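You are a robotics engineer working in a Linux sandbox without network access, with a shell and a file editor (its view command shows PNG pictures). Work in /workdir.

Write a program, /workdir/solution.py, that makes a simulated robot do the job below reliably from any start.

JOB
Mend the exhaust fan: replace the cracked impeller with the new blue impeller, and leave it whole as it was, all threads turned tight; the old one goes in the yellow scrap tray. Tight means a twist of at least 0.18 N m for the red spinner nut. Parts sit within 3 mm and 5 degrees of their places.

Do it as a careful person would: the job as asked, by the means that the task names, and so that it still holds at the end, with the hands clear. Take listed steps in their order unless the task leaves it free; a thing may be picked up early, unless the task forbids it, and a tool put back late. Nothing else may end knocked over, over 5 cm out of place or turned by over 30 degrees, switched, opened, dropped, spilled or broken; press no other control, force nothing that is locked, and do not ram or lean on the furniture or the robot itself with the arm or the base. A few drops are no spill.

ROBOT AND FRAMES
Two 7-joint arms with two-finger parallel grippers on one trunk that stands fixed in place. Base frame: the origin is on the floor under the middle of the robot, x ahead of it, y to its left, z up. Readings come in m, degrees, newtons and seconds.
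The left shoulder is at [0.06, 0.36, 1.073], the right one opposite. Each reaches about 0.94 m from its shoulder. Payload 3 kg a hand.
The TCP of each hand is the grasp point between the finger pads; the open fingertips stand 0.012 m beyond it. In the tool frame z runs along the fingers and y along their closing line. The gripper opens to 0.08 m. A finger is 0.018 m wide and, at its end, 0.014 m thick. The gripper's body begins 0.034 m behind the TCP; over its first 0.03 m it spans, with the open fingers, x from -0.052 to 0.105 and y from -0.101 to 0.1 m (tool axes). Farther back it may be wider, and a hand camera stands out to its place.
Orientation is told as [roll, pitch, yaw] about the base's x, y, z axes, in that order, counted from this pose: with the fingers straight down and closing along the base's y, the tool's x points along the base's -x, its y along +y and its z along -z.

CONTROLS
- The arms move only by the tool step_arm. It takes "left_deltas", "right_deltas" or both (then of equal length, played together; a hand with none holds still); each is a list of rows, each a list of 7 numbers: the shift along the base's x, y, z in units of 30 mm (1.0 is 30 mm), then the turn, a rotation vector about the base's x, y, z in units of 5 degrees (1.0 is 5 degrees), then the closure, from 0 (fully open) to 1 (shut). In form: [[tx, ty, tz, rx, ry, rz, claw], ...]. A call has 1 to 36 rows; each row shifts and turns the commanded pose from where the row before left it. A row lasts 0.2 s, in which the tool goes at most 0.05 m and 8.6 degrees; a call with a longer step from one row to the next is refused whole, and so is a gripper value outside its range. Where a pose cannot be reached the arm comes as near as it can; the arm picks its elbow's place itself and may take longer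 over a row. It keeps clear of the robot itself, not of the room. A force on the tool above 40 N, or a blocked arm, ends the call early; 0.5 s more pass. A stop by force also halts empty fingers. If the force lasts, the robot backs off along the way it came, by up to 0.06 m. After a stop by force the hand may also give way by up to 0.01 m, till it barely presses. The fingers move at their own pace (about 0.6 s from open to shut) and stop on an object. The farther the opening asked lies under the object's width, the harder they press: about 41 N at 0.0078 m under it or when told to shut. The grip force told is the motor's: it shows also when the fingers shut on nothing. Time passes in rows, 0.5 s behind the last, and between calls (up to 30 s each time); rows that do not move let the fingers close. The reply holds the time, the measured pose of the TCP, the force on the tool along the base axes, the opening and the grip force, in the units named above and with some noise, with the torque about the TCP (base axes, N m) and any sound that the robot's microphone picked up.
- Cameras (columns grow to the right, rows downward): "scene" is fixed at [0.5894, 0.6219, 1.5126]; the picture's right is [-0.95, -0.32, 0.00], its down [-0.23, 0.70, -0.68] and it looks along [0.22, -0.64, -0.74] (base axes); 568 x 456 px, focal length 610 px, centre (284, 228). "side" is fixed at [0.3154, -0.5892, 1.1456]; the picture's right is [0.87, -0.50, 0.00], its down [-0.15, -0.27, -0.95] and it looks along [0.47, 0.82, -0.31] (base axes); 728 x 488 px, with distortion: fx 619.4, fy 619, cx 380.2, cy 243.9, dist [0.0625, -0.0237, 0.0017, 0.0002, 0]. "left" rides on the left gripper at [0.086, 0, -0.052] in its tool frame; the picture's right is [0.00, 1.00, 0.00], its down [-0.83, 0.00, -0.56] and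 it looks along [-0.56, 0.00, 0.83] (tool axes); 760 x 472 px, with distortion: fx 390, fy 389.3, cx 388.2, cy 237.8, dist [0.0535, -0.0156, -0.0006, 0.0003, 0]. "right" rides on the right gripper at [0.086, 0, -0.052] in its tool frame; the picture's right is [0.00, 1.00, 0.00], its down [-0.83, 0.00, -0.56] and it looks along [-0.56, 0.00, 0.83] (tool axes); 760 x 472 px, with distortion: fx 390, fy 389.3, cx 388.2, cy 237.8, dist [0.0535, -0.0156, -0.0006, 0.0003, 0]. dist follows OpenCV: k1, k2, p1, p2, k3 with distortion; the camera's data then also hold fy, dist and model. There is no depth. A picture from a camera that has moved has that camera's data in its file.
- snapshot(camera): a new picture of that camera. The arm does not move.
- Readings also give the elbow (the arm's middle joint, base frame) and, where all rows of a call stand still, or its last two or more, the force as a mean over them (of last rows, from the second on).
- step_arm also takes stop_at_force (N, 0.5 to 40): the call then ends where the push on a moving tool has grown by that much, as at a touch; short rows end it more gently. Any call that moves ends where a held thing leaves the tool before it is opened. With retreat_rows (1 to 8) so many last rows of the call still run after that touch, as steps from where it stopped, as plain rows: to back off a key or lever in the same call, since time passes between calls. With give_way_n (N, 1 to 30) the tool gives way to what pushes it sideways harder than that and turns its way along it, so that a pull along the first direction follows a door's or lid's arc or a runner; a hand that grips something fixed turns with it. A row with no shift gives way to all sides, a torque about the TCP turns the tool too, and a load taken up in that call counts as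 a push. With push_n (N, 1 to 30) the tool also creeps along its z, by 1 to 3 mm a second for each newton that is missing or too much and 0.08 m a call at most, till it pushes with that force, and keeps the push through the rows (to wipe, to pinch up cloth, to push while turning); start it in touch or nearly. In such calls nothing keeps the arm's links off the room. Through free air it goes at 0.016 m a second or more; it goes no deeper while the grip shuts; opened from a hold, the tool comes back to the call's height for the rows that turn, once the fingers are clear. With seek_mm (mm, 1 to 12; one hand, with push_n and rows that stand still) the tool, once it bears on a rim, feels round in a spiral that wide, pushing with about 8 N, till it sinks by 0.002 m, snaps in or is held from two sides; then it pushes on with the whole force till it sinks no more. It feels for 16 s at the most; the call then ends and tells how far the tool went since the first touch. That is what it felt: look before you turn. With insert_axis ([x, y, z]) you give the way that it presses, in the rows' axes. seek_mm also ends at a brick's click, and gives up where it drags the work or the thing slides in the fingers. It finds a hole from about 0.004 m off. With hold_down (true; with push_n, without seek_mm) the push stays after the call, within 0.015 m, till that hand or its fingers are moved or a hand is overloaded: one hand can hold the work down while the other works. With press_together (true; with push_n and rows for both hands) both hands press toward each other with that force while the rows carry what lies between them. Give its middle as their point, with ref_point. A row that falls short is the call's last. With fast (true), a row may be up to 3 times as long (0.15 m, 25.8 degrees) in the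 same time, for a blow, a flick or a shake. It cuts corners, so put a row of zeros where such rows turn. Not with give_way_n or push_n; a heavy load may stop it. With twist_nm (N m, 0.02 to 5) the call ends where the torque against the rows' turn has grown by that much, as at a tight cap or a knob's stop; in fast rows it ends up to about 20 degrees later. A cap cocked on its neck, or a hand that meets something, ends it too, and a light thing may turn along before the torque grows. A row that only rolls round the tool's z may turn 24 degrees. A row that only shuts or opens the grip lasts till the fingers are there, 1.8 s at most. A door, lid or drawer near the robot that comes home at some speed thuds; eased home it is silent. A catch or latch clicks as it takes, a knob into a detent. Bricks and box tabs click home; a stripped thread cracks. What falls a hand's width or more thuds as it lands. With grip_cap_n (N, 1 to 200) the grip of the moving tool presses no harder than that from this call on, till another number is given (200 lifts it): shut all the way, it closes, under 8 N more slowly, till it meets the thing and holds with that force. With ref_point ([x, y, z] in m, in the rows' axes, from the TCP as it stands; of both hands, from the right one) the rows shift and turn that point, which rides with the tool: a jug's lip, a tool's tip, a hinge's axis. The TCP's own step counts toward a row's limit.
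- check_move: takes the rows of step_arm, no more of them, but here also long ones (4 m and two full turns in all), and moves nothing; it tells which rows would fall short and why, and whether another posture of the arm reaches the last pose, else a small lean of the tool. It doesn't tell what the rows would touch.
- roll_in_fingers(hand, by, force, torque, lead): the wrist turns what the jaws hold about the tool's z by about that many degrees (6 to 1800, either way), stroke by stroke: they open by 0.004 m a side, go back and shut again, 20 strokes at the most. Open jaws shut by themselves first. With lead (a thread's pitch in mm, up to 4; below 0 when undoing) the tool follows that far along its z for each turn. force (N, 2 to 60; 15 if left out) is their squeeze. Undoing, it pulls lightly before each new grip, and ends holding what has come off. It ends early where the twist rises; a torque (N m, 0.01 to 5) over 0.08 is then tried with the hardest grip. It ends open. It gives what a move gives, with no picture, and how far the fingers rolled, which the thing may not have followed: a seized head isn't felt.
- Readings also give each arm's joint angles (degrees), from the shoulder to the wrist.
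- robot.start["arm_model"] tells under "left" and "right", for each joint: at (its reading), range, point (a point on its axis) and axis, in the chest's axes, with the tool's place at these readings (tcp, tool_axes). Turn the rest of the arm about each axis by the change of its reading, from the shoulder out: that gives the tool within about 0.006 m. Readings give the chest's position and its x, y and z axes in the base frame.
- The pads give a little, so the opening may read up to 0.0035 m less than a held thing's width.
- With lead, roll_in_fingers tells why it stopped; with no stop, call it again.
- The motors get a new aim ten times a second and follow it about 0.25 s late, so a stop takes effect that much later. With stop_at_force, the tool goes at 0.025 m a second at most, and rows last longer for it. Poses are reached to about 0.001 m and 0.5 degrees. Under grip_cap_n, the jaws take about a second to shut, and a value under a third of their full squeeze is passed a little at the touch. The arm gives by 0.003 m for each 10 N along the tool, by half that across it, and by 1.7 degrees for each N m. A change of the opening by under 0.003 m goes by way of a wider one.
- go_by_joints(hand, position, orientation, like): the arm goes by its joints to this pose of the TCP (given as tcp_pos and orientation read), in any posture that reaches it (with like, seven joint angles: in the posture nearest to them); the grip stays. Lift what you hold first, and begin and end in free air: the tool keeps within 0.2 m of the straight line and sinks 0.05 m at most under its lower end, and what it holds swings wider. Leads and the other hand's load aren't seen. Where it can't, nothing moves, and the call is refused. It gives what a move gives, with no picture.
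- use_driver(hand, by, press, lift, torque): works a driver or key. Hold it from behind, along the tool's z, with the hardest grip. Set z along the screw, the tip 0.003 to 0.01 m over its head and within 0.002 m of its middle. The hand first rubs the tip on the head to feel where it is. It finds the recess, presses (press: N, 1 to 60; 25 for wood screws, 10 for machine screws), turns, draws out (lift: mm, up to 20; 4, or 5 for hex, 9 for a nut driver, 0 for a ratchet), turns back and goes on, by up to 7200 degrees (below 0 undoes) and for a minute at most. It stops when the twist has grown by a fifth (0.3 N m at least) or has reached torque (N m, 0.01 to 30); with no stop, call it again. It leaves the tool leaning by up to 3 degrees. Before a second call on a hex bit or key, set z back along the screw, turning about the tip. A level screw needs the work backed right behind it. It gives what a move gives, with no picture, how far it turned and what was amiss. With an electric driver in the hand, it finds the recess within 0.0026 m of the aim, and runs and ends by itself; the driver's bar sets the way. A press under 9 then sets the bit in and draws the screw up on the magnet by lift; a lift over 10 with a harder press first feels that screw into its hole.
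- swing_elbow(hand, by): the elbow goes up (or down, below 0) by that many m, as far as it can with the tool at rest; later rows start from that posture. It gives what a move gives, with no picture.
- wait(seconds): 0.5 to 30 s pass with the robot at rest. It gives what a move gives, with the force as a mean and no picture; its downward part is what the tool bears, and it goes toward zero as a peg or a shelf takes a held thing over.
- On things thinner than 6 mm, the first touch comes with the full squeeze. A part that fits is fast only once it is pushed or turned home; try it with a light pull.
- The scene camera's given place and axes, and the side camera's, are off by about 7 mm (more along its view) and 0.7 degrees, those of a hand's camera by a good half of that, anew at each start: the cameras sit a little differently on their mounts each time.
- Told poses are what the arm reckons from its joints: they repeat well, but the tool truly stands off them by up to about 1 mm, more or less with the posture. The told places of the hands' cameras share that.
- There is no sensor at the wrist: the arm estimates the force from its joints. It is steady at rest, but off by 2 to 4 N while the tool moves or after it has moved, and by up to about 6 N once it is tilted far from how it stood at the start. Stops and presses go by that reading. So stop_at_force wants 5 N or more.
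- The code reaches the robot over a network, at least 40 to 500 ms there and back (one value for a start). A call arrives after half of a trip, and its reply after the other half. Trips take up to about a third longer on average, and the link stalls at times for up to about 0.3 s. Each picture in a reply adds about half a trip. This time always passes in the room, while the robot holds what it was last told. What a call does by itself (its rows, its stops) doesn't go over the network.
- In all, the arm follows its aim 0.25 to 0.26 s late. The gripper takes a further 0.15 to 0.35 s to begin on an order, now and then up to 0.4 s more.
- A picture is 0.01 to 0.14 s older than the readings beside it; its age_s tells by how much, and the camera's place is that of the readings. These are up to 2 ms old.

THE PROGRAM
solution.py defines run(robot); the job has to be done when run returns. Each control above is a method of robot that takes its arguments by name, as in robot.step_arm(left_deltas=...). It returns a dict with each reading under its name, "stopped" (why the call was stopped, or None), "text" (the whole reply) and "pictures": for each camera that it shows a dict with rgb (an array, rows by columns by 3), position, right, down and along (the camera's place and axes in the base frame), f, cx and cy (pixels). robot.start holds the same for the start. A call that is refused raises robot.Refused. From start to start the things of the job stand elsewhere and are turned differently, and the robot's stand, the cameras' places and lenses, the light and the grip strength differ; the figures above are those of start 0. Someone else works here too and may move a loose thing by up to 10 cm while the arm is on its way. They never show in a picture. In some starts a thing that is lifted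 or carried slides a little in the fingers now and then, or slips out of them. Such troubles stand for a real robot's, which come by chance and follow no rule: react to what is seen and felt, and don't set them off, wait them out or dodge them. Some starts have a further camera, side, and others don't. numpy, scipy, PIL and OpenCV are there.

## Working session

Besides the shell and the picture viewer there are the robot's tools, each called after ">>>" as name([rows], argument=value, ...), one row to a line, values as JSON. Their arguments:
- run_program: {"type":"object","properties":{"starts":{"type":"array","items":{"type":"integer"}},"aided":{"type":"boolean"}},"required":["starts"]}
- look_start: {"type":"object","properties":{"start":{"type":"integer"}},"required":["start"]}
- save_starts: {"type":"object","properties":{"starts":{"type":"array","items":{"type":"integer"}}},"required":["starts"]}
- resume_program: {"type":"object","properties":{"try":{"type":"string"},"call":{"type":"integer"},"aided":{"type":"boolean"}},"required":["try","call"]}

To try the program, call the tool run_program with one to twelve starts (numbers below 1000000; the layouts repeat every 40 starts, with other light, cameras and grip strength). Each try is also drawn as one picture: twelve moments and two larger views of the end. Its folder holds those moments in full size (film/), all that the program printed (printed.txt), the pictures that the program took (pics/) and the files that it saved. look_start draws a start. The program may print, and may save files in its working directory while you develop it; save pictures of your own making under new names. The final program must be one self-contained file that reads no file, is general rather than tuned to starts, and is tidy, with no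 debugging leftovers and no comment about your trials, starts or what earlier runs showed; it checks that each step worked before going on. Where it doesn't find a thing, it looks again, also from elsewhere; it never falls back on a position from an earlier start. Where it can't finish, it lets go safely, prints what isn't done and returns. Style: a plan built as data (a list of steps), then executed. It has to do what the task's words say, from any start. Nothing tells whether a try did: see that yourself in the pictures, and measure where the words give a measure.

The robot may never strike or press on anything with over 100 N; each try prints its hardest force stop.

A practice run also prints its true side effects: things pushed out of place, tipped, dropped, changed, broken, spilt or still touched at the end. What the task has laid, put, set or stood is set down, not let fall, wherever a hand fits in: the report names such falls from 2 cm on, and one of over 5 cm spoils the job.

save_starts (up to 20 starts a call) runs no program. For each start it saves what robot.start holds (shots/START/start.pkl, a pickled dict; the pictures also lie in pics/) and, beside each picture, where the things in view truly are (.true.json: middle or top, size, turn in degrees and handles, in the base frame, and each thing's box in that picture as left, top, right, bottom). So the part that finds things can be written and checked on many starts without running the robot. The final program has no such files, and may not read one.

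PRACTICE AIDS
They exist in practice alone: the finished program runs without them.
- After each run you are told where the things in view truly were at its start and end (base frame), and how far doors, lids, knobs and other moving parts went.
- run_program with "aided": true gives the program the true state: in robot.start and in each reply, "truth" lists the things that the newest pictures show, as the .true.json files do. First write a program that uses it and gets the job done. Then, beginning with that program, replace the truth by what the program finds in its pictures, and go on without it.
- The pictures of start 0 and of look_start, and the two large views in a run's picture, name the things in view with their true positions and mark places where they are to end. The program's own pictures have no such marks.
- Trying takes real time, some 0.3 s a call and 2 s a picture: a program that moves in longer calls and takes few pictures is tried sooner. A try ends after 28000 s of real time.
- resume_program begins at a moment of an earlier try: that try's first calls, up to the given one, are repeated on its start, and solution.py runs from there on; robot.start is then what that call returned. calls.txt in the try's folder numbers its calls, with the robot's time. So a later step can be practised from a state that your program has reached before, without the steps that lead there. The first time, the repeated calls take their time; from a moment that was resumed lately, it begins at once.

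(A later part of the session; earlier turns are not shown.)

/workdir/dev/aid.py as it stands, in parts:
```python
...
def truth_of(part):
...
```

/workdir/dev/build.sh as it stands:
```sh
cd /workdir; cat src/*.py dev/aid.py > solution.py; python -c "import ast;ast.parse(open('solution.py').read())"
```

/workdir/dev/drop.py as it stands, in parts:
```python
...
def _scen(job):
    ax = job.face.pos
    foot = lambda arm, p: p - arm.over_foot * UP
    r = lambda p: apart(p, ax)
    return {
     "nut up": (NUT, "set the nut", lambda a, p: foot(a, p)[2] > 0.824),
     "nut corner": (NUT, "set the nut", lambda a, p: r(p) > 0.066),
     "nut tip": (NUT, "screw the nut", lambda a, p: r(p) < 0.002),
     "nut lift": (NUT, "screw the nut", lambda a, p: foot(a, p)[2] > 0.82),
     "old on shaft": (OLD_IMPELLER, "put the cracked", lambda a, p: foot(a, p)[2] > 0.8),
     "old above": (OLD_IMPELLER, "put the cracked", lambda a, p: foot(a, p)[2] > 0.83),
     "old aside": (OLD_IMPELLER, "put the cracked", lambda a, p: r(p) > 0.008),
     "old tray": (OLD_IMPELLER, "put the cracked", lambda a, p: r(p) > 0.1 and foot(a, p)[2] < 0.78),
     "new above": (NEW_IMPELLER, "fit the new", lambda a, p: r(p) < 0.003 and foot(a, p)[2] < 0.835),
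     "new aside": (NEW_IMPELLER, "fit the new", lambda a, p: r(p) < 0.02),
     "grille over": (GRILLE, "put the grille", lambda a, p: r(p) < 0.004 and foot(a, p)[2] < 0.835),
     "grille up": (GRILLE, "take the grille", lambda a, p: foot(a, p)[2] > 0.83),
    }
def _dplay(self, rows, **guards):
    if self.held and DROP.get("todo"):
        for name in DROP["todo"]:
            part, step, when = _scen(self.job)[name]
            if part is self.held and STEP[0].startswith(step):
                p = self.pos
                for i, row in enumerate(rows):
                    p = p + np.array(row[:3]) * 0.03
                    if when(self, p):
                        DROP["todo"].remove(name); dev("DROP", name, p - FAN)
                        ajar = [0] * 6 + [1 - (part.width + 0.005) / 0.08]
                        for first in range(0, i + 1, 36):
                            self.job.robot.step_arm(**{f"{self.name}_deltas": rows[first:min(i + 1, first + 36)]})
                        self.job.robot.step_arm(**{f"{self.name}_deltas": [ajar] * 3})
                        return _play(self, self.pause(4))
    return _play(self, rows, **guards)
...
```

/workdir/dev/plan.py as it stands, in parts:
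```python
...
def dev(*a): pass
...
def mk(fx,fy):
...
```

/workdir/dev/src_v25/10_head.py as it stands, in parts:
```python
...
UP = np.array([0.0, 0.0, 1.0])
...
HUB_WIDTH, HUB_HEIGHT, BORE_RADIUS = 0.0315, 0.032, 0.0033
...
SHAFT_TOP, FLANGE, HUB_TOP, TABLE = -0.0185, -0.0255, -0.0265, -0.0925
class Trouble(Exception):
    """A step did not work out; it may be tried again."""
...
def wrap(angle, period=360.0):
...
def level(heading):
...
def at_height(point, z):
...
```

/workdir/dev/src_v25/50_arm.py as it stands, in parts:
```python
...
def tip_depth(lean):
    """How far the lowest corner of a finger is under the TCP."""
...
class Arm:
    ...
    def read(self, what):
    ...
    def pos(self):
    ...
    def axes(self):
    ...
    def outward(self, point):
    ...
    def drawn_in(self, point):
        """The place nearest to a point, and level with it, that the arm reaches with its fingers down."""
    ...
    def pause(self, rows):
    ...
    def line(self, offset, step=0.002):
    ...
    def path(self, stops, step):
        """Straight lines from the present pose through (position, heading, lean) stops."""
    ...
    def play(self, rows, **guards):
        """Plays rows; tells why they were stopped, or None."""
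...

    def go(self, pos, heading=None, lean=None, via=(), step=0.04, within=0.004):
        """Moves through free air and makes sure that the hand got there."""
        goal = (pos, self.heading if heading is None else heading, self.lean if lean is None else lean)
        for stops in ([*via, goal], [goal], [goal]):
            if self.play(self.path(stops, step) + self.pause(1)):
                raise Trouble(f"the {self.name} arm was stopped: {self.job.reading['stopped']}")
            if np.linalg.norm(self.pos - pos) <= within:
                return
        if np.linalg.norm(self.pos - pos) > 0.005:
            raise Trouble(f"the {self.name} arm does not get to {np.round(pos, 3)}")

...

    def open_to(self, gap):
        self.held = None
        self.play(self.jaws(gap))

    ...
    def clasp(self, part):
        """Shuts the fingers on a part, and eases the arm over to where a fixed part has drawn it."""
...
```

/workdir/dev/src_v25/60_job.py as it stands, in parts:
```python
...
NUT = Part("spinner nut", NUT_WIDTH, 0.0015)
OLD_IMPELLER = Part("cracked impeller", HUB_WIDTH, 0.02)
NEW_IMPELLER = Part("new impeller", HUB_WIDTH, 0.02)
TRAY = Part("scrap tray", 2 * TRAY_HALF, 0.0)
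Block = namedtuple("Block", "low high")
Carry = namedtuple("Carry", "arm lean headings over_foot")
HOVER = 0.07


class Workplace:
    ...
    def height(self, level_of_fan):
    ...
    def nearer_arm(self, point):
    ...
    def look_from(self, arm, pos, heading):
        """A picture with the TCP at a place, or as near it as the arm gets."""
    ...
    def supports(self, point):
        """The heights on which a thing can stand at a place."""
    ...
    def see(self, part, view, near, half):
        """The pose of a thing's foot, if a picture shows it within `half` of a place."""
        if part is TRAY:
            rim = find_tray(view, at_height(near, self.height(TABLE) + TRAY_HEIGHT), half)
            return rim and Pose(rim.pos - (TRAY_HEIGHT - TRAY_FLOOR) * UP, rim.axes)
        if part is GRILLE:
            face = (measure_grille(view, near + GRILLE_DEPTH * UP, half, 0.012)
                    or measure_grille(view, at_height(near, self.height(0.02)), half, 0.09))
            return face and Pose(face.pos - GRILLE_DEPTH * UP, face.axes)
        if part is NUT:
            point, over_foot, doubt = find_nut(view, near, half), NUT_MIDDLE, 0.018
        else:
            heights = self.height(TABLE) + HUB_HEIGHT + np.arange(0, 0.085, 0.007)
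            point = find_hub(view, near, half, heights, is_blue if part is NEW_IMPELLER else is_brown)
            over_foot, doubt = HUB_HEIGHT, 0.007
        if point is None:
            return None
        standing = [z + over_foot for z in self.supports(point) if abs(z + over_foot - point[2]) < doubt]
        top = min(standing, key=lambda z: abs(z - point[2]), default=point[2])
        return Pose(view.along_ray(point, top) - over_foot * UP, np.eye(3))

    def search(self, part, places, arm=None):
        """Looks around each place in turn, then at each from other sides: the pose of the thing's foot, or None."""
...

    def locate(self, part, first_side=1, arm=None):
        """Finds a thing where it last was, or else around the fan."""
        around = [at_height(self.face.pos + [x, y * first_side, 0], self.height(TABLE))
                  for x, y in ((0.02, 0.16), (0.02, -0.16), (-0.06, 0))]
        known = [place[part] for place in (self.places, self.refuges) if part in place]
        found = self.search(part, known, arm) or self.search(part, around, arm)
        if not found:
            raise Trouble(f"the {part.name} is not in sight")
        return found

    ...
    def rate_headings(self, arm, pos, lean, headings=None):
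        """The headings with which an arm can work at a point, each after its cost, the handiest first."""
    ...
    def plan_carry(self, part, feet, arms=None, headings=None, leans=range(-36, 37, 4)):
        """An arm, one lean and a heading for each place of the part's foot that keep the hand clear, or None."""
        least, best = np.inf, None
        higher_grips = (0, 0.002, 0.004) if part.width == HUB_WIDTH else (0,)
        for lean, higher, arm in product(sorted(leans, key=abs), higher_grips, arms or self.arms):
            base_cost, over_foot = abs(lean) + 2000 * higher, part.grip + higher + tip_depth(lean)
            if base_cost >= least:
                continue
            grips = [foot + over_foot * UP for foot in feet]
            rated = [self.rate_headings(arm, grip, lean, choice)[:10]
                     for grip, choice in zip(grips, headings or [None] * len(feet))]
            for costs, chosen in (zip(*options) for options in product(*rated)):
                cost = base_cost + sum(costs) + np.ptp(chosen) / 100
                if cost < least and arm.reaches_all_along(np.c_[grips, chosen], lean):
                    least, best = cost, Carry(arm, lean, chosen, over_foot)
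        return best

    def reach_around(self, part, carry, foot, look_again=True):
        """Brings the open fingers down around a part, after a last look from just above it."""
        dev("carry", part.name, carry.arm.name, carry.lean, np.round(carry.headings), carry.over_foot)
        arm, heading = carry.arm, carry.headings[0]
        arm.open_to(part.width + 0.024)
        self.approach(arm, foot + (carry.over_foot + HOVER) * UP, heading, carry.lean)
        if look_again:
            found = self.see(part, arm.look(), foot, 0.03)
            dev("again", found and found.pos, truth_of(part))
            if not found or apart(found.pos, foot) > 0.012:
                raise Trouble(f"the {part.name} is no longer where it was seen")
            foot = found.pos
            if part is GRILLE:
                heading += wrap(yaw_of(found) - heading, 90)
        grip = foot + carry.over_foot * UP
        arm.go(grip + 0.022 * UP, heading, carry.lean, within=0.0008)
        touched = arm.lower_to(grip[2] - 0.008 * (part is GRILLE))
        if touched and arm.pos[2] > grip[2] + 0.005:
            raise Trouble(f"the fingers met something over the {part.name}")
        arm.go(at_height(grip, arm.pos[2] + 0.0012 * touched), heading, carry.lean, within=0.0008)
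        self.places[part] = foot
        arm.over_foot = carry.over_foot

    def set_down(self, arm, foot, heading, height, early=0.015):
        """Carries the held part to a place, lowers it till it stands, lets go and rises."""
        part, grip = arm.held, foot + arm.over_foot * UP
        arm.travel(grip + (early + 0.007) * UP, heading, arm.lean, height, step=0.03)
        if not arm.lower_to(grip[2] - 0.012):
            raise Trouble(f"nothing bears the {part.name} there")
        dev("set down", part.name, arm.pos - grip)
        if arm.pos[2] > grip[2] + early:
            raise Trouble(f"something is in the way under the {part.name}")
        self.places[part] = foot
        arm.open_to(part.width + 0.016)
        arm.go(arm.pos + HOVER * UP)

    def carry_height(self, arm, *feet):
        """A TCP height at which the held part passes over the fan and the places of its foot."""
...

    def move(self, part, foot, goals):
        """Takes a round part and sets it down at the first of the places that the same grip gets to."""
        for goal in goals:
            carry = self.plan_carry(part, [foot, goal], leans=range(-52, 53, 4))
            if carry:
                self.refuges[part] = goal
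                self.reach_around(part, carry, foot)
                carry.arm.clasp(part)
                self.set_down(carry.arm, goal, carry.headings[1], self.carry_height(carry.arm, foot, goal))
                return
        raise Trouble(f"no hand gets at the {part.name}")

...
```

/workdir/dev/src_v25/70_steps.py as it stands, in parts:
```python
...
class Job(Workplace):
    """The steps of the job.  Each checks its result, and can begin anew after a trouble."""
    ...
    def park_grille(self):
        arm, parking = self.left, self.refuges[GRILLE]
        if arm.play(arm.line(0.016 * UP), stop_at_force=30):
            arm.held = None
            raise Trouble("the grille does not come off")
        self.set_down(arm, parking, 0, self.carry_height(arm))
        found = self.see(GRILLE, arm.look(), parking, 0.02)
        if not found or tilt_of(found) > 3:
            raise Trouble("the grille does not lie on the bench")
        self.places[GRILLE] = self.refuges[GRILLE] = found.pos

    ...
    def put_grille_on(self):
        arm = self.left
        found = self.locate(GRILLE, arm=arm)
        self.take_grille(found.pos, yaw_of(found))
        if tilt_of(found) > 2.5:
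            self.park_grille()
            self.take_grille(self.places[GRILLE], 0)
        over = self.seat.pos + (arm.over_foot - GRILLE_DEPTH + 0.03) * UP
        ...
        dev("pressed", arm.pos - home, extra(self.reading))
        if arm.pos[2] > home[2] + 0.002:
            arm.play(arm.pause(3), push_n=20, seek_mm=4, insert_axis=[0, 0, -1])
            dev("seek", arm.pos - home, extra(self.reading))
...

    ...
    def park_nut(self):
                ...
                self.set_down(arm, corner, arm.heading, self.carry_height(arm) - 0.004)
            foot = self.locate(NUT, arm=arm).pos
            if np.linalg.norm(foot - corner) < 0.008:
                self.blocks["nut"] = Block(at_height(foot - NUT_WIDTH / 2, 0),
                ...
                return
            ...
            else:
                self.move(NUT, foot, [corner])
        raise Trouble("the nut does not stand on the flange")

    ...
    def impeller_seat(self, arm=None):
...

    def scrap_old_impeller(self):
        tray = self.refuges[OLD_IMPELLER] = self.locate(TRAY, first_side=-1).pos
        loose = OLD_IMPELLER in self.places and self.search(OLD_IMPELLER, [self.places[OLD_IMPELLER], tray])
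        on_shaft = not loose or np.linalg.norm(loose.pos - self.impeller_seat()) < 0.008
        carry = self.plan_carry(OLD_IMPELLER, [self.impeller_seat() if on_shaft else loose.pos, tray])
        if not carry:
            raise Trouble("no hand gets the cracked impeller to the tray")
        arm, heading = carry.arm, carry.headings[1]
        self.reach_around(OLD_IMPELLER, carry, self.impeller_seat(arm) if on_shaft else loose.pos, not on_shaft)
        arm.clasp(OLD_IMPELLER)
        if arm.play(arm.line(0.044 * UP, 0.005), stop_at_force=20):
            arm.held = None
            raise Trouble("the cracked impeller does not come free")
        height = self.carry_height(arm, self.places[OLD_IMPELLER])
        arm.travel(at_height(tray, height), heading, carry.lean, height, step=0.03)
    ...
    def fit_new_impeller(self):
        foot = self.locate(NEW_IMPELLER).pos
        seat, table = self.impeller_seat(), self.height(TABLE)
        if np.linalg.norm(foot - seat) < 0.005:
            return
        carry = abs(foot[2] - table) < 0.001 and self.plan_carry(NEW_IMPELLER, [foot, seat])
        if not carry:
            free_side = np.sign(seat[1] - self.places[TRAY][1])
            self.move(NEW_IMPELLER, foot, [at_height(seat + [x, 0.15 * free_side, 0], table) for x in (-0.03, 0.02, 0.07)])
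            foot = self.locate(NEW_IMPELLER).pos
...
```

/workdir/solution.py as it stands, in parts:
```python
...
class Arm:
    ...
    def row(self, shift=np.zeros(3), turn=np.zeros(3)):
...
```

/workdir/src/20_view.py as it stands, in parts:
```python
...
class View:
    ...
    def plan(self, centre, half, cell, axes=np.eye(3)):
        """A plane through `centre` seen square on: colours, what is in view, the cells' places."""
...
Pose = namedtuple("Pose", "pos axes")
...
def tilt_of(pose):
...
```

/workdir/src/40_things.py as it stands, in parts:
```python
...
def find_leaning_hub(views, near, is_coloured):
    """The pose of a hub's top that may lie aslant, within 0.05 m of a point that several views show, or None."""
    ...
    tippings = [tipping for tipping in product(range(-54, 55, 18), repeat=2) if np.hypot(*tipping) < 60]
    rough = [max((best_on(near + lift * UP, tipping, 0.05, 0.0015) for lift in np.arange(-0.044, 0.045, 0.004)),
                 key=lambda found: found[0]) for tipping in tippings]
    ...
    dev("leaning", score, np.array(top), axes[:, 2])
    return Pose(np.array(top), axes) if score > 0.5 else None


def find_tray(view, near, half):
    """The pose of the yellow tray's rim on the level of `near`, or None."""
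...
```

View /workdir/pics/a.png

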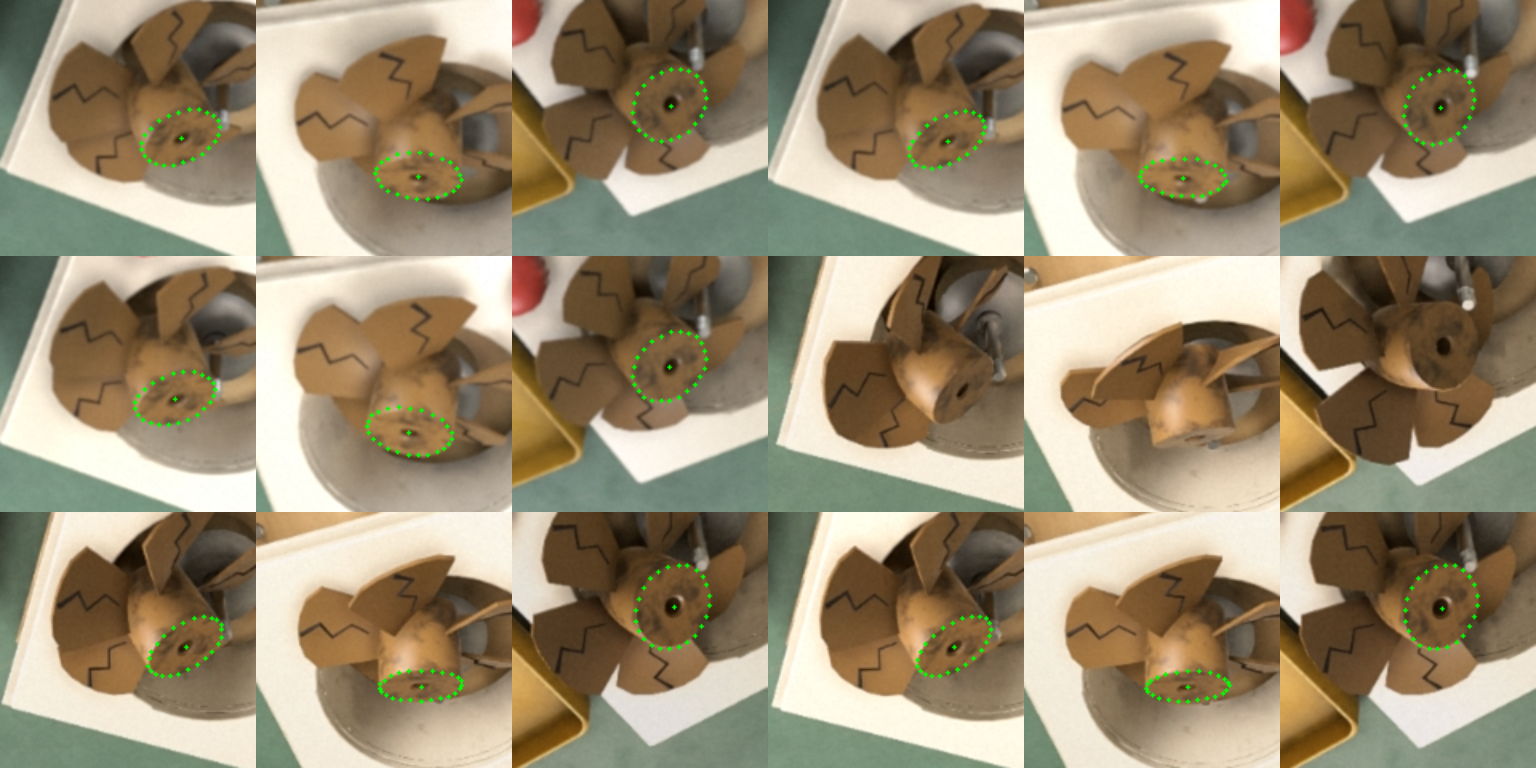

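```bash
cd /workdir; python - <<'E'
def sub(p,a,b):
    s=open(p).read(); assert s.count(a)==1,(p,a,s.count(a)); open(p,'w').write(s.replace(a,b))
sub('src/40_things.py',"np.arange(-0.044, 0.045, 0.004)","np.arange(-0.048, 0.049, 0.004)")
sub('src/40_things.py',"if score > 0.5 else None\n\n\ndef find_tray","if score > 0.47 else None\n\n\ndef find_tray")
sub('src/50_arm.py','''    def go(self, pos, heading=None, lean=None, via=(), step=0.04, within=0.004):''','''    def go(self, pos, heading=None, lean=None, via=(), step=0.04, within=0.004, **guards):''')
sub('src/50_arm.py','''if self.play(self.path(stops, step) + self.pause(1)):''','''if self.play(self.path(stops, step) + self.pause(1), **guards):''')
sub('src/50_arm.py','''    def open_to(self, gap):''','''    def pull_up(self, by, force, step=0.002):
        """Lifts the gripped part out of where it sits."""
        if self.play(self.line(by * UP, step), stop_at_force=force):
            stuck, self.held = self.held, None
            raise Trouble(f"the {stuck.name} does not come free")

    def open_to(self, gap):''')
p='src/60_job.py'
sub(p,'''Block = namedtuple''','''COLOURS = {OLD_IMPELLER: is_brown, NEW_IMPELLER: is_blue}
Block = namedtuple''')
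sub(p,"HOVER = 0.07\n","HOVER, ASLANT = 0.07, 8\n")
sub(p,"heights, is_blue if part is NEW_IMPELLER else is_brown)","heights, COLOURS[part])")
sub(p,'''    def locate(self, part, first_side=1, arm=None):
        """Finds a thing where it last was, or else around the fan."""
        around = [at_height(self.face.pos + [x, y * first_side, 0], self.height(TABLE))
                  for x, y in ((0.02, 0.16), (0.02, -0.16), (-0.06, 0))]
        known = [place[part] for place in (self.places, self.refuges) if part in place]
        found = self.search(part, known, arm) or self.search(part, around, arm)
''','''    def search_aslant(self, part):
        """Looks from four sides for an impeller that may lie aslant where it last was: its foot's pose, or None."""
        near = at_height(self.places[part], self.height(-0.03))
        arm = self.nearer_arm(near)
        headings = arm.outward(near) + arm.side * np.array([80, 0, -80, -160])
        views = [self.look_from(arm, at_height(near, self.height(0.13)) + 0.03 * level(h), h) for h in headings]
        top = find_leaning_hub(views, near, COLOURS[part])
        dev("aslant", top and tilt_of(top), truth_of(part))
        return top and Pose(top.pos - HUB_HEIGHT * top.axes[:, 2], top.axes)

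    def find_again(self, part, arm=None):
        """Looks for a thing where it last was: the pose of its foot, or None."""
        if part not in self.places:
            return None
        found = self.search(part, [known[part] for known in (self.places, self.refuges) if part in known], arm)
        stands = found and np.isclose(found.pos[2], self.supports(found.pos)).any()
        return found if stands or part not in COLOURS else self.search_aslant(part) or found

    def locate(self, part, first_side=1, arm=None):
        """Finds a thing where it last was, or else around the fan."""
        around = [at_height(self.face.pos + [x, y * first_side, 0], self.height(TABLE))
                  for x, y in ((0.02, 0.16), (0.02, -0.16), (-0.06, 0))]
        found = self.find_again(part, arm) or self.search(part, around, arm)
''')
sub(p,"higher_grips = (0, 0.002, 0.004) if part.width == HUB_WIDTH else (0,)","higher_grips = (0, 0.002, 0.004) if part in COLOURS else (0,)")
sub(p,"arm.go(grip + 0.022 * UP, heading, carry.lean, within=0.0008)","arm.go(grip + 0.022 * UP, heading, carry.lean, step=0.005, within=0.0008, stop_at_force=15)")
sub(p,'''    def set_down(self, arm''','''    def take_aslant(self, part, found, goal):
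        """Takes an impeller that lies aslant and turns it upright: how it goes on to the goal, or None."""
        axis, options = found.axes[:, 2], []
        for arm, way, lean in product(self.arms, (1, -1), range(-40, 41, 8)):
            over_foot, first_lean = part.grip + 0.002 + tip_depth(lean), lean + way * tilt_of(found)
            grip = found.pos + over_foot * axis
            swing = wrap(np.degrees(np.arctan2(-way * axis[1], -way * axis[0])) - arm.outward(grip))
            taking = self.rate_headings(arm, grip, first_lean, [arm.outward(grip) + swing])
            setting = self.rate_headings(arm, goal + over_foot * UP, lean)
            if taking and setting and swing * arm.side < 100:
                costs, headings = zip(taking[0], setting[0])
                options.append((sum(costs) + np.hypot(lean, first_lean), Carry(arm, lean, headings, over_foot), first_lean))
        if not options:
            return None
        _, carry, first_lean = min(options, key=lambda option: option[0])
        self.reach_around(part, carry._replace(lean=first_lean), found.pos + carry.over_foot * (axis - UP), False)
        carry.arm.clasp(part)
        carry.arm.pull_up(0.055, 20, 0.005)
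        carry.arm.go(carry.arm.drawn_in(carry.arm.pos), lean=carry.lean)
        return carry

    def take(self, part, found, goal):
        """Takes a loose round part in a way that gets it to the goal: that way, or None."""
        if tilt_of(found) > ASLANT:
            return self.take_aslant(part, found, goal)
        carry = self.plan_carry(part, [found.pos, goal], leans=range(-52, 53, 4))
        if carry:
            self.reach_around(part, carry, found.pos)
            carry.arm.clasp(part)
        return carry

    def set_down(self, arm''')
sub(p,'''    def move(self, part, foot, goals):
        """Takes a round part and sets it down at the first of the places that the same grip gets to."""
        for goal in goals:
            carry = self.plan_carry(part, [foot, goal], leans=range(-52, 53, 4))
            if carry:
                self.refuges[part] = goal
                self.reach_around(part, carry, foot)
                carry.arm.clasp(part)
                self.set_down(carry.arm, goal, carry.headings[1], self.carry_height(carry.arm, foot, goal))
                return
''','''    def move(self, part, found, goals):
        """Takes a round part and sets it down at the first of the places that the same grip gets to."""
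        for goal in goals:
            self.refuges[part] = goal
            carry = self.take(part, found, goal)
            if carry:
                self.set_down(carry.arm, goal, carry.headings[1], self.carry_height(carry.arm, found.pos, goal))
                return
''')
p='src/70_steps.py'
sub(p,'''        if arm.play(arm.line(0.016 * UP), stop_at_force=30):
            arm.held = None
            raise Trouble("the grille does not come off")
''','''        arm.pull_up(0.016, 30)
''')
sub(p,'''        if arm.pos[2] > home[2] + 0.002:
            arm.play(arm.pause(3), push_n=20''','''        if "snap" not in self.reading["text"]:
            arm.play(arm.pause(3), push_n=20''')
sub(p,'''            foot = self.locate(NUT, arm=arm).pos
            if np.linalg.norm(foot - corner) < 0.008:''','''            found = self.locate(NUT, arm=arm)
            foot = found.pos
            if np.linalg.norm(foot - corner) < 0.008:''')
sub(p,"self.move(NUT, foot, [corner])","self.move(NUT, found, [corner])")
sub(p,'''    def scrap_old_impeller(self):
        tray = self.refuges[OLD_IMPELLER] = self.locate(TRAY, first_side=-1).pos
        loose = OLD_IMPELLER in self.places and self.search(OLD_IMPELLER, [self.places[OLD_IMPELLER], tray])
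        on_shaft = not loose or np.linalg.norm(loose.pos - self.impeller_seat()) < 0.008
        carry = self.plan_carry(OLD_IMPELLER, [self.impeller_seat() if on_shaft else loose.pos, tray])
        if not carry:
            raise Trouble("no hand gets the cracked impeller to the tray")
        arm, heading = carry.arm, carry.headings[1]
        self.reach_around(OLD_IMPELLER, carry, self.impeller_seat(arm) if on_shaft else loose.pos, not on_shaft)
        arm.clasp(OLD_IMPELLER)
        if arm.play(arm.line(0.044 * UP, 0.005), stop_at_force=20):
            arm.held = None
            raise Trouble("the cracked impeller does not come free")
''','''    def take_old_impeller(self, tray):
        """Draws the cracked impeller off the shaft, or takes it where it has fallen: how it goes on, or None."""
        loose = self.find_again(OLD_IMPELLER)
        if loose and np.linalg.norm(loose.pos - self.impeller_seat()) > 0.008:
            return self.take(OLD_IMPELLER, loose, tray)
        carry = self.plan_carry(OLD_IMPELLER, [self.impeller_seat(), tray])
        if carry:
            self.reach_around(OLD_IMPELLER, carry, self.impeller_seat(carry.arm), False)
            carry.arm.clasp(OLD_IMPELLER)
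            carry.arm.pull_up(0.044, 20, 0.005)
        return carry

    def scrap_old_impeller(self):
        tray = self.refuges[OLD_IMPELLER] = self.locate(TRAY, first_side=-1).pos
        carry = self.take_old_impeller(tray)
        if not carry:
            raise Trouble("no hand gets the cracked impeller to the tray")
        arm, heading = carry.arm, carry.headings[1]
''')
sub(p,'''        foot = self.locate(NEW_IMPELLER).pos
        seat, table = self.impeller_seat(), self.height(TABLE)
''','''        found = self.locate(NEW_IMPELLER)
        foot, seat, table = found.pos, self.impeller_seat(), self.height(TABLE)
''')
sub(p,"carry = abs(foot[2] - table) < 0.001 and self.plan_carry","carry = np.isclose(foot[2], table) and self.plan_carry")
sub(p,"self.move(NEW_IMPELLER, foot, [","self.move(NEW_IMPELLER, found, [")
E
python tab.py 2>/dev/null | head -45; cat dev/plan.py
```

```text
0 [0.785 0.06 ] imp rel [-0.053  0.177] fanLR (0.785, 0.838) impLR (0.683, 0.899) trayLR (0.875, 0.775) cam [-0.087  0.     0.053] [ 0.56 -0.   -0.83] 390.0 (472, 760) True 390.0
1 [ 0.685 -0.04 ] imp rel [0.045 0.172] fanLR (0.742, 0.702) impLR (0.708, 0.831) trayLR (0.857, 0.651) cam [-0.086 -0.     0.052] [ 0.56  0.   -0.83] 390.0 (472, 760) True 390.0
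2 [0.735 0.01 ] imp rel [0.064 0.139] fanLR (0.76, 0.77) impLR (0.769, 0.897) trayLR (0.863, 0.712) cam [-0.086  0.     0.053] [ 0.56  0.   -0.83] 390.0 (472, 760) True 390.0
3 [0.685 0.01 ] imp rel [0.054 0.169] fanLR (0.716, 0.726) impLR (0.703, 0.867) trayLR (0.824, 0.664) cam [-0.087  0.     0.053] [ 0.56 -0.   -0.83] 390.0 (472, 760) True 390.0
4 [0.685 0.01 ] imp rel [0.097 0.161] fanLR (0.716, 0.726) impLR (0.746, 0.896) trayLR (0.824, 0.664) cam [-0.087  0.001  0.053] [ 0.56 -0.   -0.83] 390.0 (472, 760) True 390.0
5 [0.735 0.01 ] imp rel [-0.023  0.162] fanLR (0.76, 0.77) impLR (0.679, 0.842) trayLR (0.863, 0.712) cam [-0.086 -0.     0.053] [ 0.56  0.   -0.83] 390.0 (472, 760) True 390.0
6 [ 0.735 -0.14 ] imp rel [-0.035  0.134] fanLR (0.84, 0.71) impLR (0.737, 0.731) trayLR (0.962, 0.686) cam [-0.086  0.     0.053] [ 0.56 -0.   -0.83] 390.0 (472, 760) True 390.0
7 [0.685 0.06 ] imp rel [0.034 0.141] fanLR (0.693, 0.753) impLR (0.678, 0.865) trayLR (0.793, 0.681) cam [-0.087 -0.001  0.053] [ 0.56  0.   -0.83] 390.0 (472, 760) True 390.0
8 [ 0.685 -0.14 ] imp rel [0.166 0.182] fanLR (0.8, 0.663) impLR (0.853, 0.887) trayLR (0.927, 0.637) cam [-0.086 -0.     0.053] [ 0.56 -0.   -0.83] 390.0 (472, 760) True 390.0
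9 [ 0.735 -0.04 ] imp rel [0.059 0.165] fanLR (0.785, 0.747) impLR (0.771, 0.88) trayLR (0.894, 0.7) cam [-0.086  0.001  0.053] [ 0.56  0.   -0.83] 390.0 (472, 760) True 390.0
10 [0.735 0.06 ] imp rel [-0.035  0.163] fanLR (0.739, 0.795) impLR (0.654, 0.866) trayLR (0.834, 0.727) cam [-0.087  0.     0.053] [ 0.56 -0.   -0.83] 390.0 (472, 760) True 390.0
11 [ 0.685 -0.09 ] imp rel [-0.045  0.166] fanLR (0.77, 0.681) impLR (0.646, 0.726) trayLR (0.891, 0.642) cam [-0.087 -0.     0.053] [ 0.56 -0.   -0.83] 390.0 (472, 760) True 390.0
12 [0.735 0.01 ] imp rel [0.011 0.154] fanLR (0.76, 0.77) impLR (0.713, 0.863) trayLR (0.863, 0.712) cam [-0.086 -0.     0.053] [ 0.56  0.   -0.83] 390.0 (472, 760) True 390.0
13 [0.685 0.01 ] imp rel [-0.039  0.174] fanLR (0.716, 0.726) impLR (0.612, 0.8) trayLR (0.824, 0.664) cam [-0.086 -0.     0.053] [ 0.56  0.   -0.83] 390.0 (472, 760) True 390.0
14 [0.685 0.01 ] imp rel [-0.046  0.159] fanLR (0.716, 0.726) impLR (0.61, 0.784) trayLR (0.824, 0.664) cam [-0.086  0.     0.053] [ 0.56  0.   -0.83] 390.0 (472, 760) True 390.0
15 [ 0.685 -0.04 ] imp rel [-0.037  0.124] fanLR (0.742, 0.702) impLR (0.65, 0.737) trayLR (0.857, 0.651) cam [-0.086 -0.001  0.053] [ 0.56 -0.   -0.83] 390.0 (472, 760) True 390.0
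16 [0.735 0.01 ] imp rel [0.011 0.157] fanLR (0.76, 0.77) impLR (0.713, 0.865) trayLR (0.863, 0.712) cam [-0.087  0.     0.052] [ 0.56 -0.   -0.83] 390.0 (472, 760) True 390.0
17 [ 0.685 -0.04 ] imp rel [-0.048  0.163] fanLR (0.742, 0.702) impLR (0.624, 0.752) trayLR (0.857, 0.651) cam [-0.086 -0.     0.053] [ 0.56 -0.   -0.83] 390.0 (472, 760) True 390.0
18 [0.685 0.01 ] imp rel [0.064 0.175] fanLR (0.716, 0.726) impLR (0.711, 0.878) trayLR (0.824, 0.664) cam [-0.087  0.     0.053] [ 0.56 -0.   -0.83] 390.0 (472, 760) True 390.0
19 [0.735 0.01 ] imp rel [0.05  0.194] fanLR (0.76, 0.77) impLR (0.742, 0.919) trayLR (0.863, 0.712) cam [-0.086  0.     0.053] [ 0.56 -0.   -0.83] 390.0 (472, 760) True 390.0
20 [ 0.685 -0.09 ] imp rel [0.015 0.168] fanLR (0.77, 0.681) impLR (0.699, 0.776) trayLR (0.891, 0.642) cam [-0.087 -0.     0.052] [ 0.56  0.   -0.83] 390.0 (472, 760) True 390.0
21 [0.685 0.01 ] imp rel [-0.023  0.193] fanLR (0.716, 0.726) impLR (0.622, 0.824) trayLR (0.824, 0.664) cam [-0.086  0.     0.053] [ 0.56 -0.   -0.83] 390.0 (472, 760) True 390.0
22 [ 0.685 -0.14 ] imp rel [-0.024  0.159] fanLR (0.8, 0.663) impLR (0.691, 0.711) trayLR (0.927, 0.637) cam [-0.087  0.     0.053] [ 0.56 -0.   -0.83] 390.0 (472, 760) True 390.0
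23 [ 0.785 -0.04 ] imp rel [-0.032  0.157] fanLR (0.828, 0.792) impLR (0.734, 0.841) trayLR (0.933, 0.749) cam [-0.086  0.     0.053] [ 0.56 -0.   -0.83] 390.0 (472, 760) True 390.0
24 [ 0.735 -0.04 ] imp rel [0.093 0.163] fanLR (0.785, 0.747) impLR (0.804, 0.907) trayLR (0.894, 0.7) cam [-0.086  0.     0.053] [ 0.56 -0.   -0.83] 390.0 (472, 760) True 390.0
25 [ 0.785 -0.04 ] imp rel [0.018 0.176] fanLR (0.828, 0.792) impLR (0.776, 0.893) trayLR (0.933, 0.749) cam [-0.086 -0.     0.053] [ 0.56  0.   -0.83] 390.0 (472, 760) True 390.0
26 [ 0.735 -0.04 ] imp rel [-0.085  0.161] fanLR (0.785, 0.747) impLR (0.637, 0.761) trayLR (0.894, 0.7) cam [-0.086  0.     0.053] [ 0.56 -0.   -0.83] 390.0 (472, 760) True 390.0
27 [0.785 0.06 ] imp rel [0.022 0.165] fanLR (0.785, 0.838) impLR (0.759, 0.949) trayLR (0.875, 0.775) cam [-0.086  0.001  0.053] [ 0.56  0.   -0.83] 390.0 (472, 760) True 390.0
28 [ 0.685 -0.14 ] imp rel [-0.036  0.165] fanLR (0.8, 0.663) impLR (0.678, 0.704) trayLR (0.927, 0.637) cam [-0.087  0.001  0.053] [ 0.56  0.   -0.83] 390.0 (472, 760) True 390.0
29 [0.785 0.06 ] imp rel [-0.054  0.154] fanLR (0.785, 0.838) impLR (0.687, 0.883) trayLR (0.875, 0.775) cam [-0.086  0.     0.053] [ 0.56  0.   -0.83] 390.0 (472, 760) True 390.0
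30 [ 0.685 -0.04 ] imp rel [0.016 0.186] fanLR (0.742, 0.702) impLR (0.676, 0.817) trayLR (0.857, 0.651) cam [-0.087  0.     0.053] [ 0.56 -0.   -0.83] 390.0 (472, 760) True 390.0
31 [0.735 0.01 ] imp rel [-0.05   0.165] fanLR (0.76, 0.77) impLR (0.652, 0.823) trayLR (0.863, 0.712) cam [-0.087  0.001  0.053] [ 0.56 -0.   -0.83] 390.0 (472, 760) True 390.0
32 [ 0.685 -0.04 ] imp rel [-0.024  0.149] fanLR (0.742, 0.702) impLR (0.651, 0.762) trayLR (0.857, 0.651) cam [-0.087  0.     0.053] [ 0.56  0.   -0.83] 390.0 (472, 760) True 390.0
33 [0.685 0.06 ] imp rel [-0.057  0.167] fanLR (0.693, 0.753) impLR (0.583, 0.817) trayLR (0.793, 0.681) cam [-0.086 -0.     0.053] [ 0.56 -0.   -0.83] 390.0 (472, 760) True 390.0
34 [ 0.685 -0.04 ] imp rel [0.029 0.16 ] fanLR (0.742, 0.702) impLR (0.697, 0.811) trayLR (0.857, 0.651) cam [-0.086  0.     0.053] [ 0.56  0.   -0.83] 390.0 (472, 760) True 390.0
35 [ 0.735 -0.09 ] imp rel [-0.052  0.159] fanLR (0.811, 0.727) impLR (0.688, 0.756) trayLR (0.927, 0.692) cam [-0.087  0.     0.053] [ 0.56 -0.   -0.83] 390.0 (472, 760) True 390.0
36 [ 0.685 -0.04 ] imp rel [-0.036  0.153] fanLR (0.742, 0.702) impLR (0.639, 0.755) trayLR (0.857, 0.651) cam [-0.087  0.001  0.053] [ 0.56  0.   -0.83] 390.0 (472, 760) True 390.0
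37 [0.685 0.01 ] imp rel [-0.028  0.158] fanLR (0.716, 0.726) impLR (0.627, 0.797) trayLR (0.824, 0.664) cam [-0.086 -0.     0.053] [ 0.56 -0.   -0.83] 390.0 (472, 760) True 390.0
38 [ 0.685 -0.04 ] imp rel [0.126 0.127] fanLR (0.742, 0.702) impLR (0.799, 0.874) trayLR (0.857, 0.651) cam [-0.086 -0.     0.053] [ 0.56 -0.   -0.83] 390.0 (472, 760) True 390.0
39 [ 0.735 -0.09 ] imp rel [-0.025  0.158] fanLR (0.811, 0.727) impLR (0.713, 0.778) trayLR (0.927, 0.692) cam [-0.086  0.     0.053] [ 0.56 -0.   -0.83] 390.0 (472, 760) True 390.0
red spinner nut {(0.0, 0.0, 0.815, 0.026, 0.026, 0.019)}
white grille {(0.0, 0.0, 0.822, 0.15, 0.15, 0.044)}
cracked impeller {(0.0, -0.002, 0.79, 0.089, 0.093, 0.032)}
kitchen scale tare button {(0.039, 0.405, 0.899)}
white outlet module {(-0.045, -0.34, 0.754, 0.044, 0.045, 0.029)}
import glob,sys
exec(''.join(open(f).read() for f in sorted(glob.glob('/workdir/src/[1-7]*.py'))))
def dev(*a): pass
class R:
    start={}
def mk(fx,fy):
    j=Job(R); j.face=Pose(np.array([fx,fy,0.8325]),np.eye(3))
    half=GRILLE_HALF
    j.blocks['fan']=Block(at_height(j.face.pos-half,0),j.face.pos+[half,half,FLANGE])
    c=j.face.pos+[-0.061,0.2695,0.049]
    j.blocks['bench']=Block(at_height(c,0),c+[1,1,0])
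    arm=j.nearer_arm(j.face.pos)
    corners = placed(j.face, np.array([[x, y, FLANGE] for x in (-FLANGE_CORNER, FLANGE_CORNER) for y in (-FLANGE_CORNER, FLANGE_CORNER)]))
    corner=min(corners, key=lambda c: apart(c, arm.shoulder))
    j.blocks["nut"] = Block(at_height(corner - NUT_WIDTH / 2, 0), corner + [NUT_WIDTH / 2, NUT_WIDTH / 2, NUT_HEIGHT])
    j.axis={a:j.face.pos for a in j.arms}
    return j
```

```bash
cd /workdir; cat > dev/t_plan2.py <<'E'
exec(open('/workdir/dev/plan.py').read())
class Stop(Exception): pass
def ra(self,part,carry,foot,again): raise Stop(carry)
Job.reach_around=ra
for fx,fy in ((0.685,-0.14),(0.685,0.06),(0.735,-0.14),(0.735,0.01),(0.785,-0.04),(0.785,0.06)):
    j=mk(fx,fy)
    for part,goals in ((OLD_IMPELLER,[np.array([fx+0.01,fy-0.175,0.744])]),(NEW_IMPELLER,[np.array([fx+x,fy+0.15,0.74]) for x in (-0.03,0.02,0.07)])):
        out=[]
        for tilt in (20,45):
            for d in range(0,360,45):
                ax=Rotation.from_rotvec(np.radians(tilt)*level(d+90)).as_matrix()
                top=np.array([fx,fy,0.826])-0.014*level(d)
                f=Pose(top-HUB_HEIGHT*ax[:,2],ax); r='--'
                for g in goals:
                    try: j.take_aslant(part,f,g)
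                    except Stop as s: c=s.args[0]; r=f'{c.arm.name[0]}{c.lean:.0f}/{c.headings[0]:.0f}'; break
                out.append(r)
        print(fx,fy,part.name[:3],*out)
E
python dev/t_plan2.py
```

```text
0.685 -0.14 cra r-12/-0 r-12/45 r-12/90 r12/-45 r12/-0 r12/45 r12/90 r-12/-45 r-21/-0 r-21/45 r-21/90 r21/-45 r21/-0 r21/45 r21/90 r-21/-45
0.685 -0.14 new r-12/-0 r-12/45 l12/-90 r12/-45 r12/-0 r12/45 r12/90 r12/135 r-21/-0 r-21/45 l29/-90 r21/-45 r21/-0 r21/45 r21/90 r21/135
0.685 0.06 cra r-12/-0 r-12/45 r-12/90 r12/-45 r12/-0 r12/45 r12/90 r-12/-45 r-13/-0 r-13/45 r-13/90 l21/-45 r21/-0 r21/45 r21/90 l-21/-45
0.685 0.06 new l-12/-0 l-12/45 l12/-90 l12/-45 l12/-0 l12/45 l-12/-90 l-12/-45 l-29/-0 l-29/45 l21/-90 l21/-45 l21/-0 l21/45 l-29/-90 l-29/-45
0.735 -0.14 cra r-12/-0 r-12/45 r-12/90 r12/-45 r12/-0 r12/45 r12/90 r-12/-45 r-21/-0 r-21/45 r-21/90 r21/-45 r21/-0 r21/45 r21/90 r-21/-45
0.735 -0.14 new r-12/-0 r-12/45 r-12/90 r12/-45 r12/-0 r12/45 r12/90 r12/135 r-21/-0 r-21/45 r-21/90 l21/-45 r29/-0 r21/45 r29/90 r29/135
0.735 0.01 cra r-4/-0 r-4/45 r-12/90 r12/-45 r12/-0 r12/45 r12/90 r-12/-45 r-5/-0 r-5/45 r-13/90 r21/-45 r21/-0 r21/45 r21/90 r-21/-45
0.735 0.01 new l-12/-0 l-12/45 l12/-90 l12/-45 l12/0 l12/45 l-12/-90 l-12/-45 l-13/-0 l-21/45 l21/-90 l21/-45 l21/-0 l21/45 l-21/-90 l-13/-45
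0.785 -0.04 cra r-4/-0 r-4/45 r-4/90 r12/-45 r12/-0 r12/45 r12/90 r-4/-45 r-5/-0 r-5/45 r-5/90 r21/-45 r21/-0 r21/45 r21/90 r-5/-45
0.785 -0.04 new l12/0 r12/45 l28/-90 l20/-45 l20/-0 -- r44/90 l12/-45 r5/180 -- l29/-90 l21/-45 l21/-0 r13/45 r13/90 r5/135
0.785 0.06 cra r12/-0 r12/45 -- -- r20/0 r20/45 r36/90 -- -- -- -- -- r21/-0 r21/45 r37/90 --
0.785 0.06 new l-4/-0 l-4/45 l4/-90 l4/-45 l4/-0 l4/45 l-4/-90 l-4/-45 l5/-180 l-13/45 l21/-90 l21/-45 l21/-0 l21/45 l-13/-90 --
```

```bash
cd /workdir; python - <<'E'
s=open('dev/drop.py').read()
s=s.replace('''     "grille over":''','''     **{f"old {d}": (OLD_IMPELLER, "put the cracked", lambda a, p, d=d: r(p) > d / 1000) for d in range(100)},
     **{f"new {d}": (NEW_IMPELLER, "fit the new", lambda a, p, d=d: r(p) < d / 1000) for d in range(100)},
     "grille over":''')
s=s.replace('''                    p = p + np.array(row[:3]) * 0.03
                    if when(self, p):
''','''                    p0, p = p, p + np.array(row[:3]) * 0.03
                    part_way = [f for f in np.linspace(0, 1, 31) if when(self, p0 + f * (p - p0))]
                    if part_way:
                        p = p0 + part_way[0] * (p - p0)
                        rows = rows[:i] + [[float(x * part_way[0]) for x in row[:6]] + row[6:]]
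''')
s=s[:s.index('SCEN = ')]+'''SCEN = {(0.662,0.203): ["old 6", "new 42"],      # 21
        (0.661,0.019): ["old 12", "new 55"],   # 22
        (0.65,0.121): ["old 20", "new 6"],          # 26
        (0.649,0.025): ["old 42", "new 12", "grille over"],     # 28
        (0.701,0.146): ["old 30", "new 20"],                                # 30
        (0.685,0.175): ["old 55", "new 30"],                                # 31
        (0.628,0.227): ["old 16", "new 25"],        # 33
        (0.71,0.068): ["old 30", "new 35"]}                                 # 39
'''
open('dev/drop.py','w').write(s)
E
sh dev/build.sh; cat dev/drop.py >> solution.py; python -c "import ast;ast.parse(open('/workdir/solution.py').read())"
```

```text
(no output)
```

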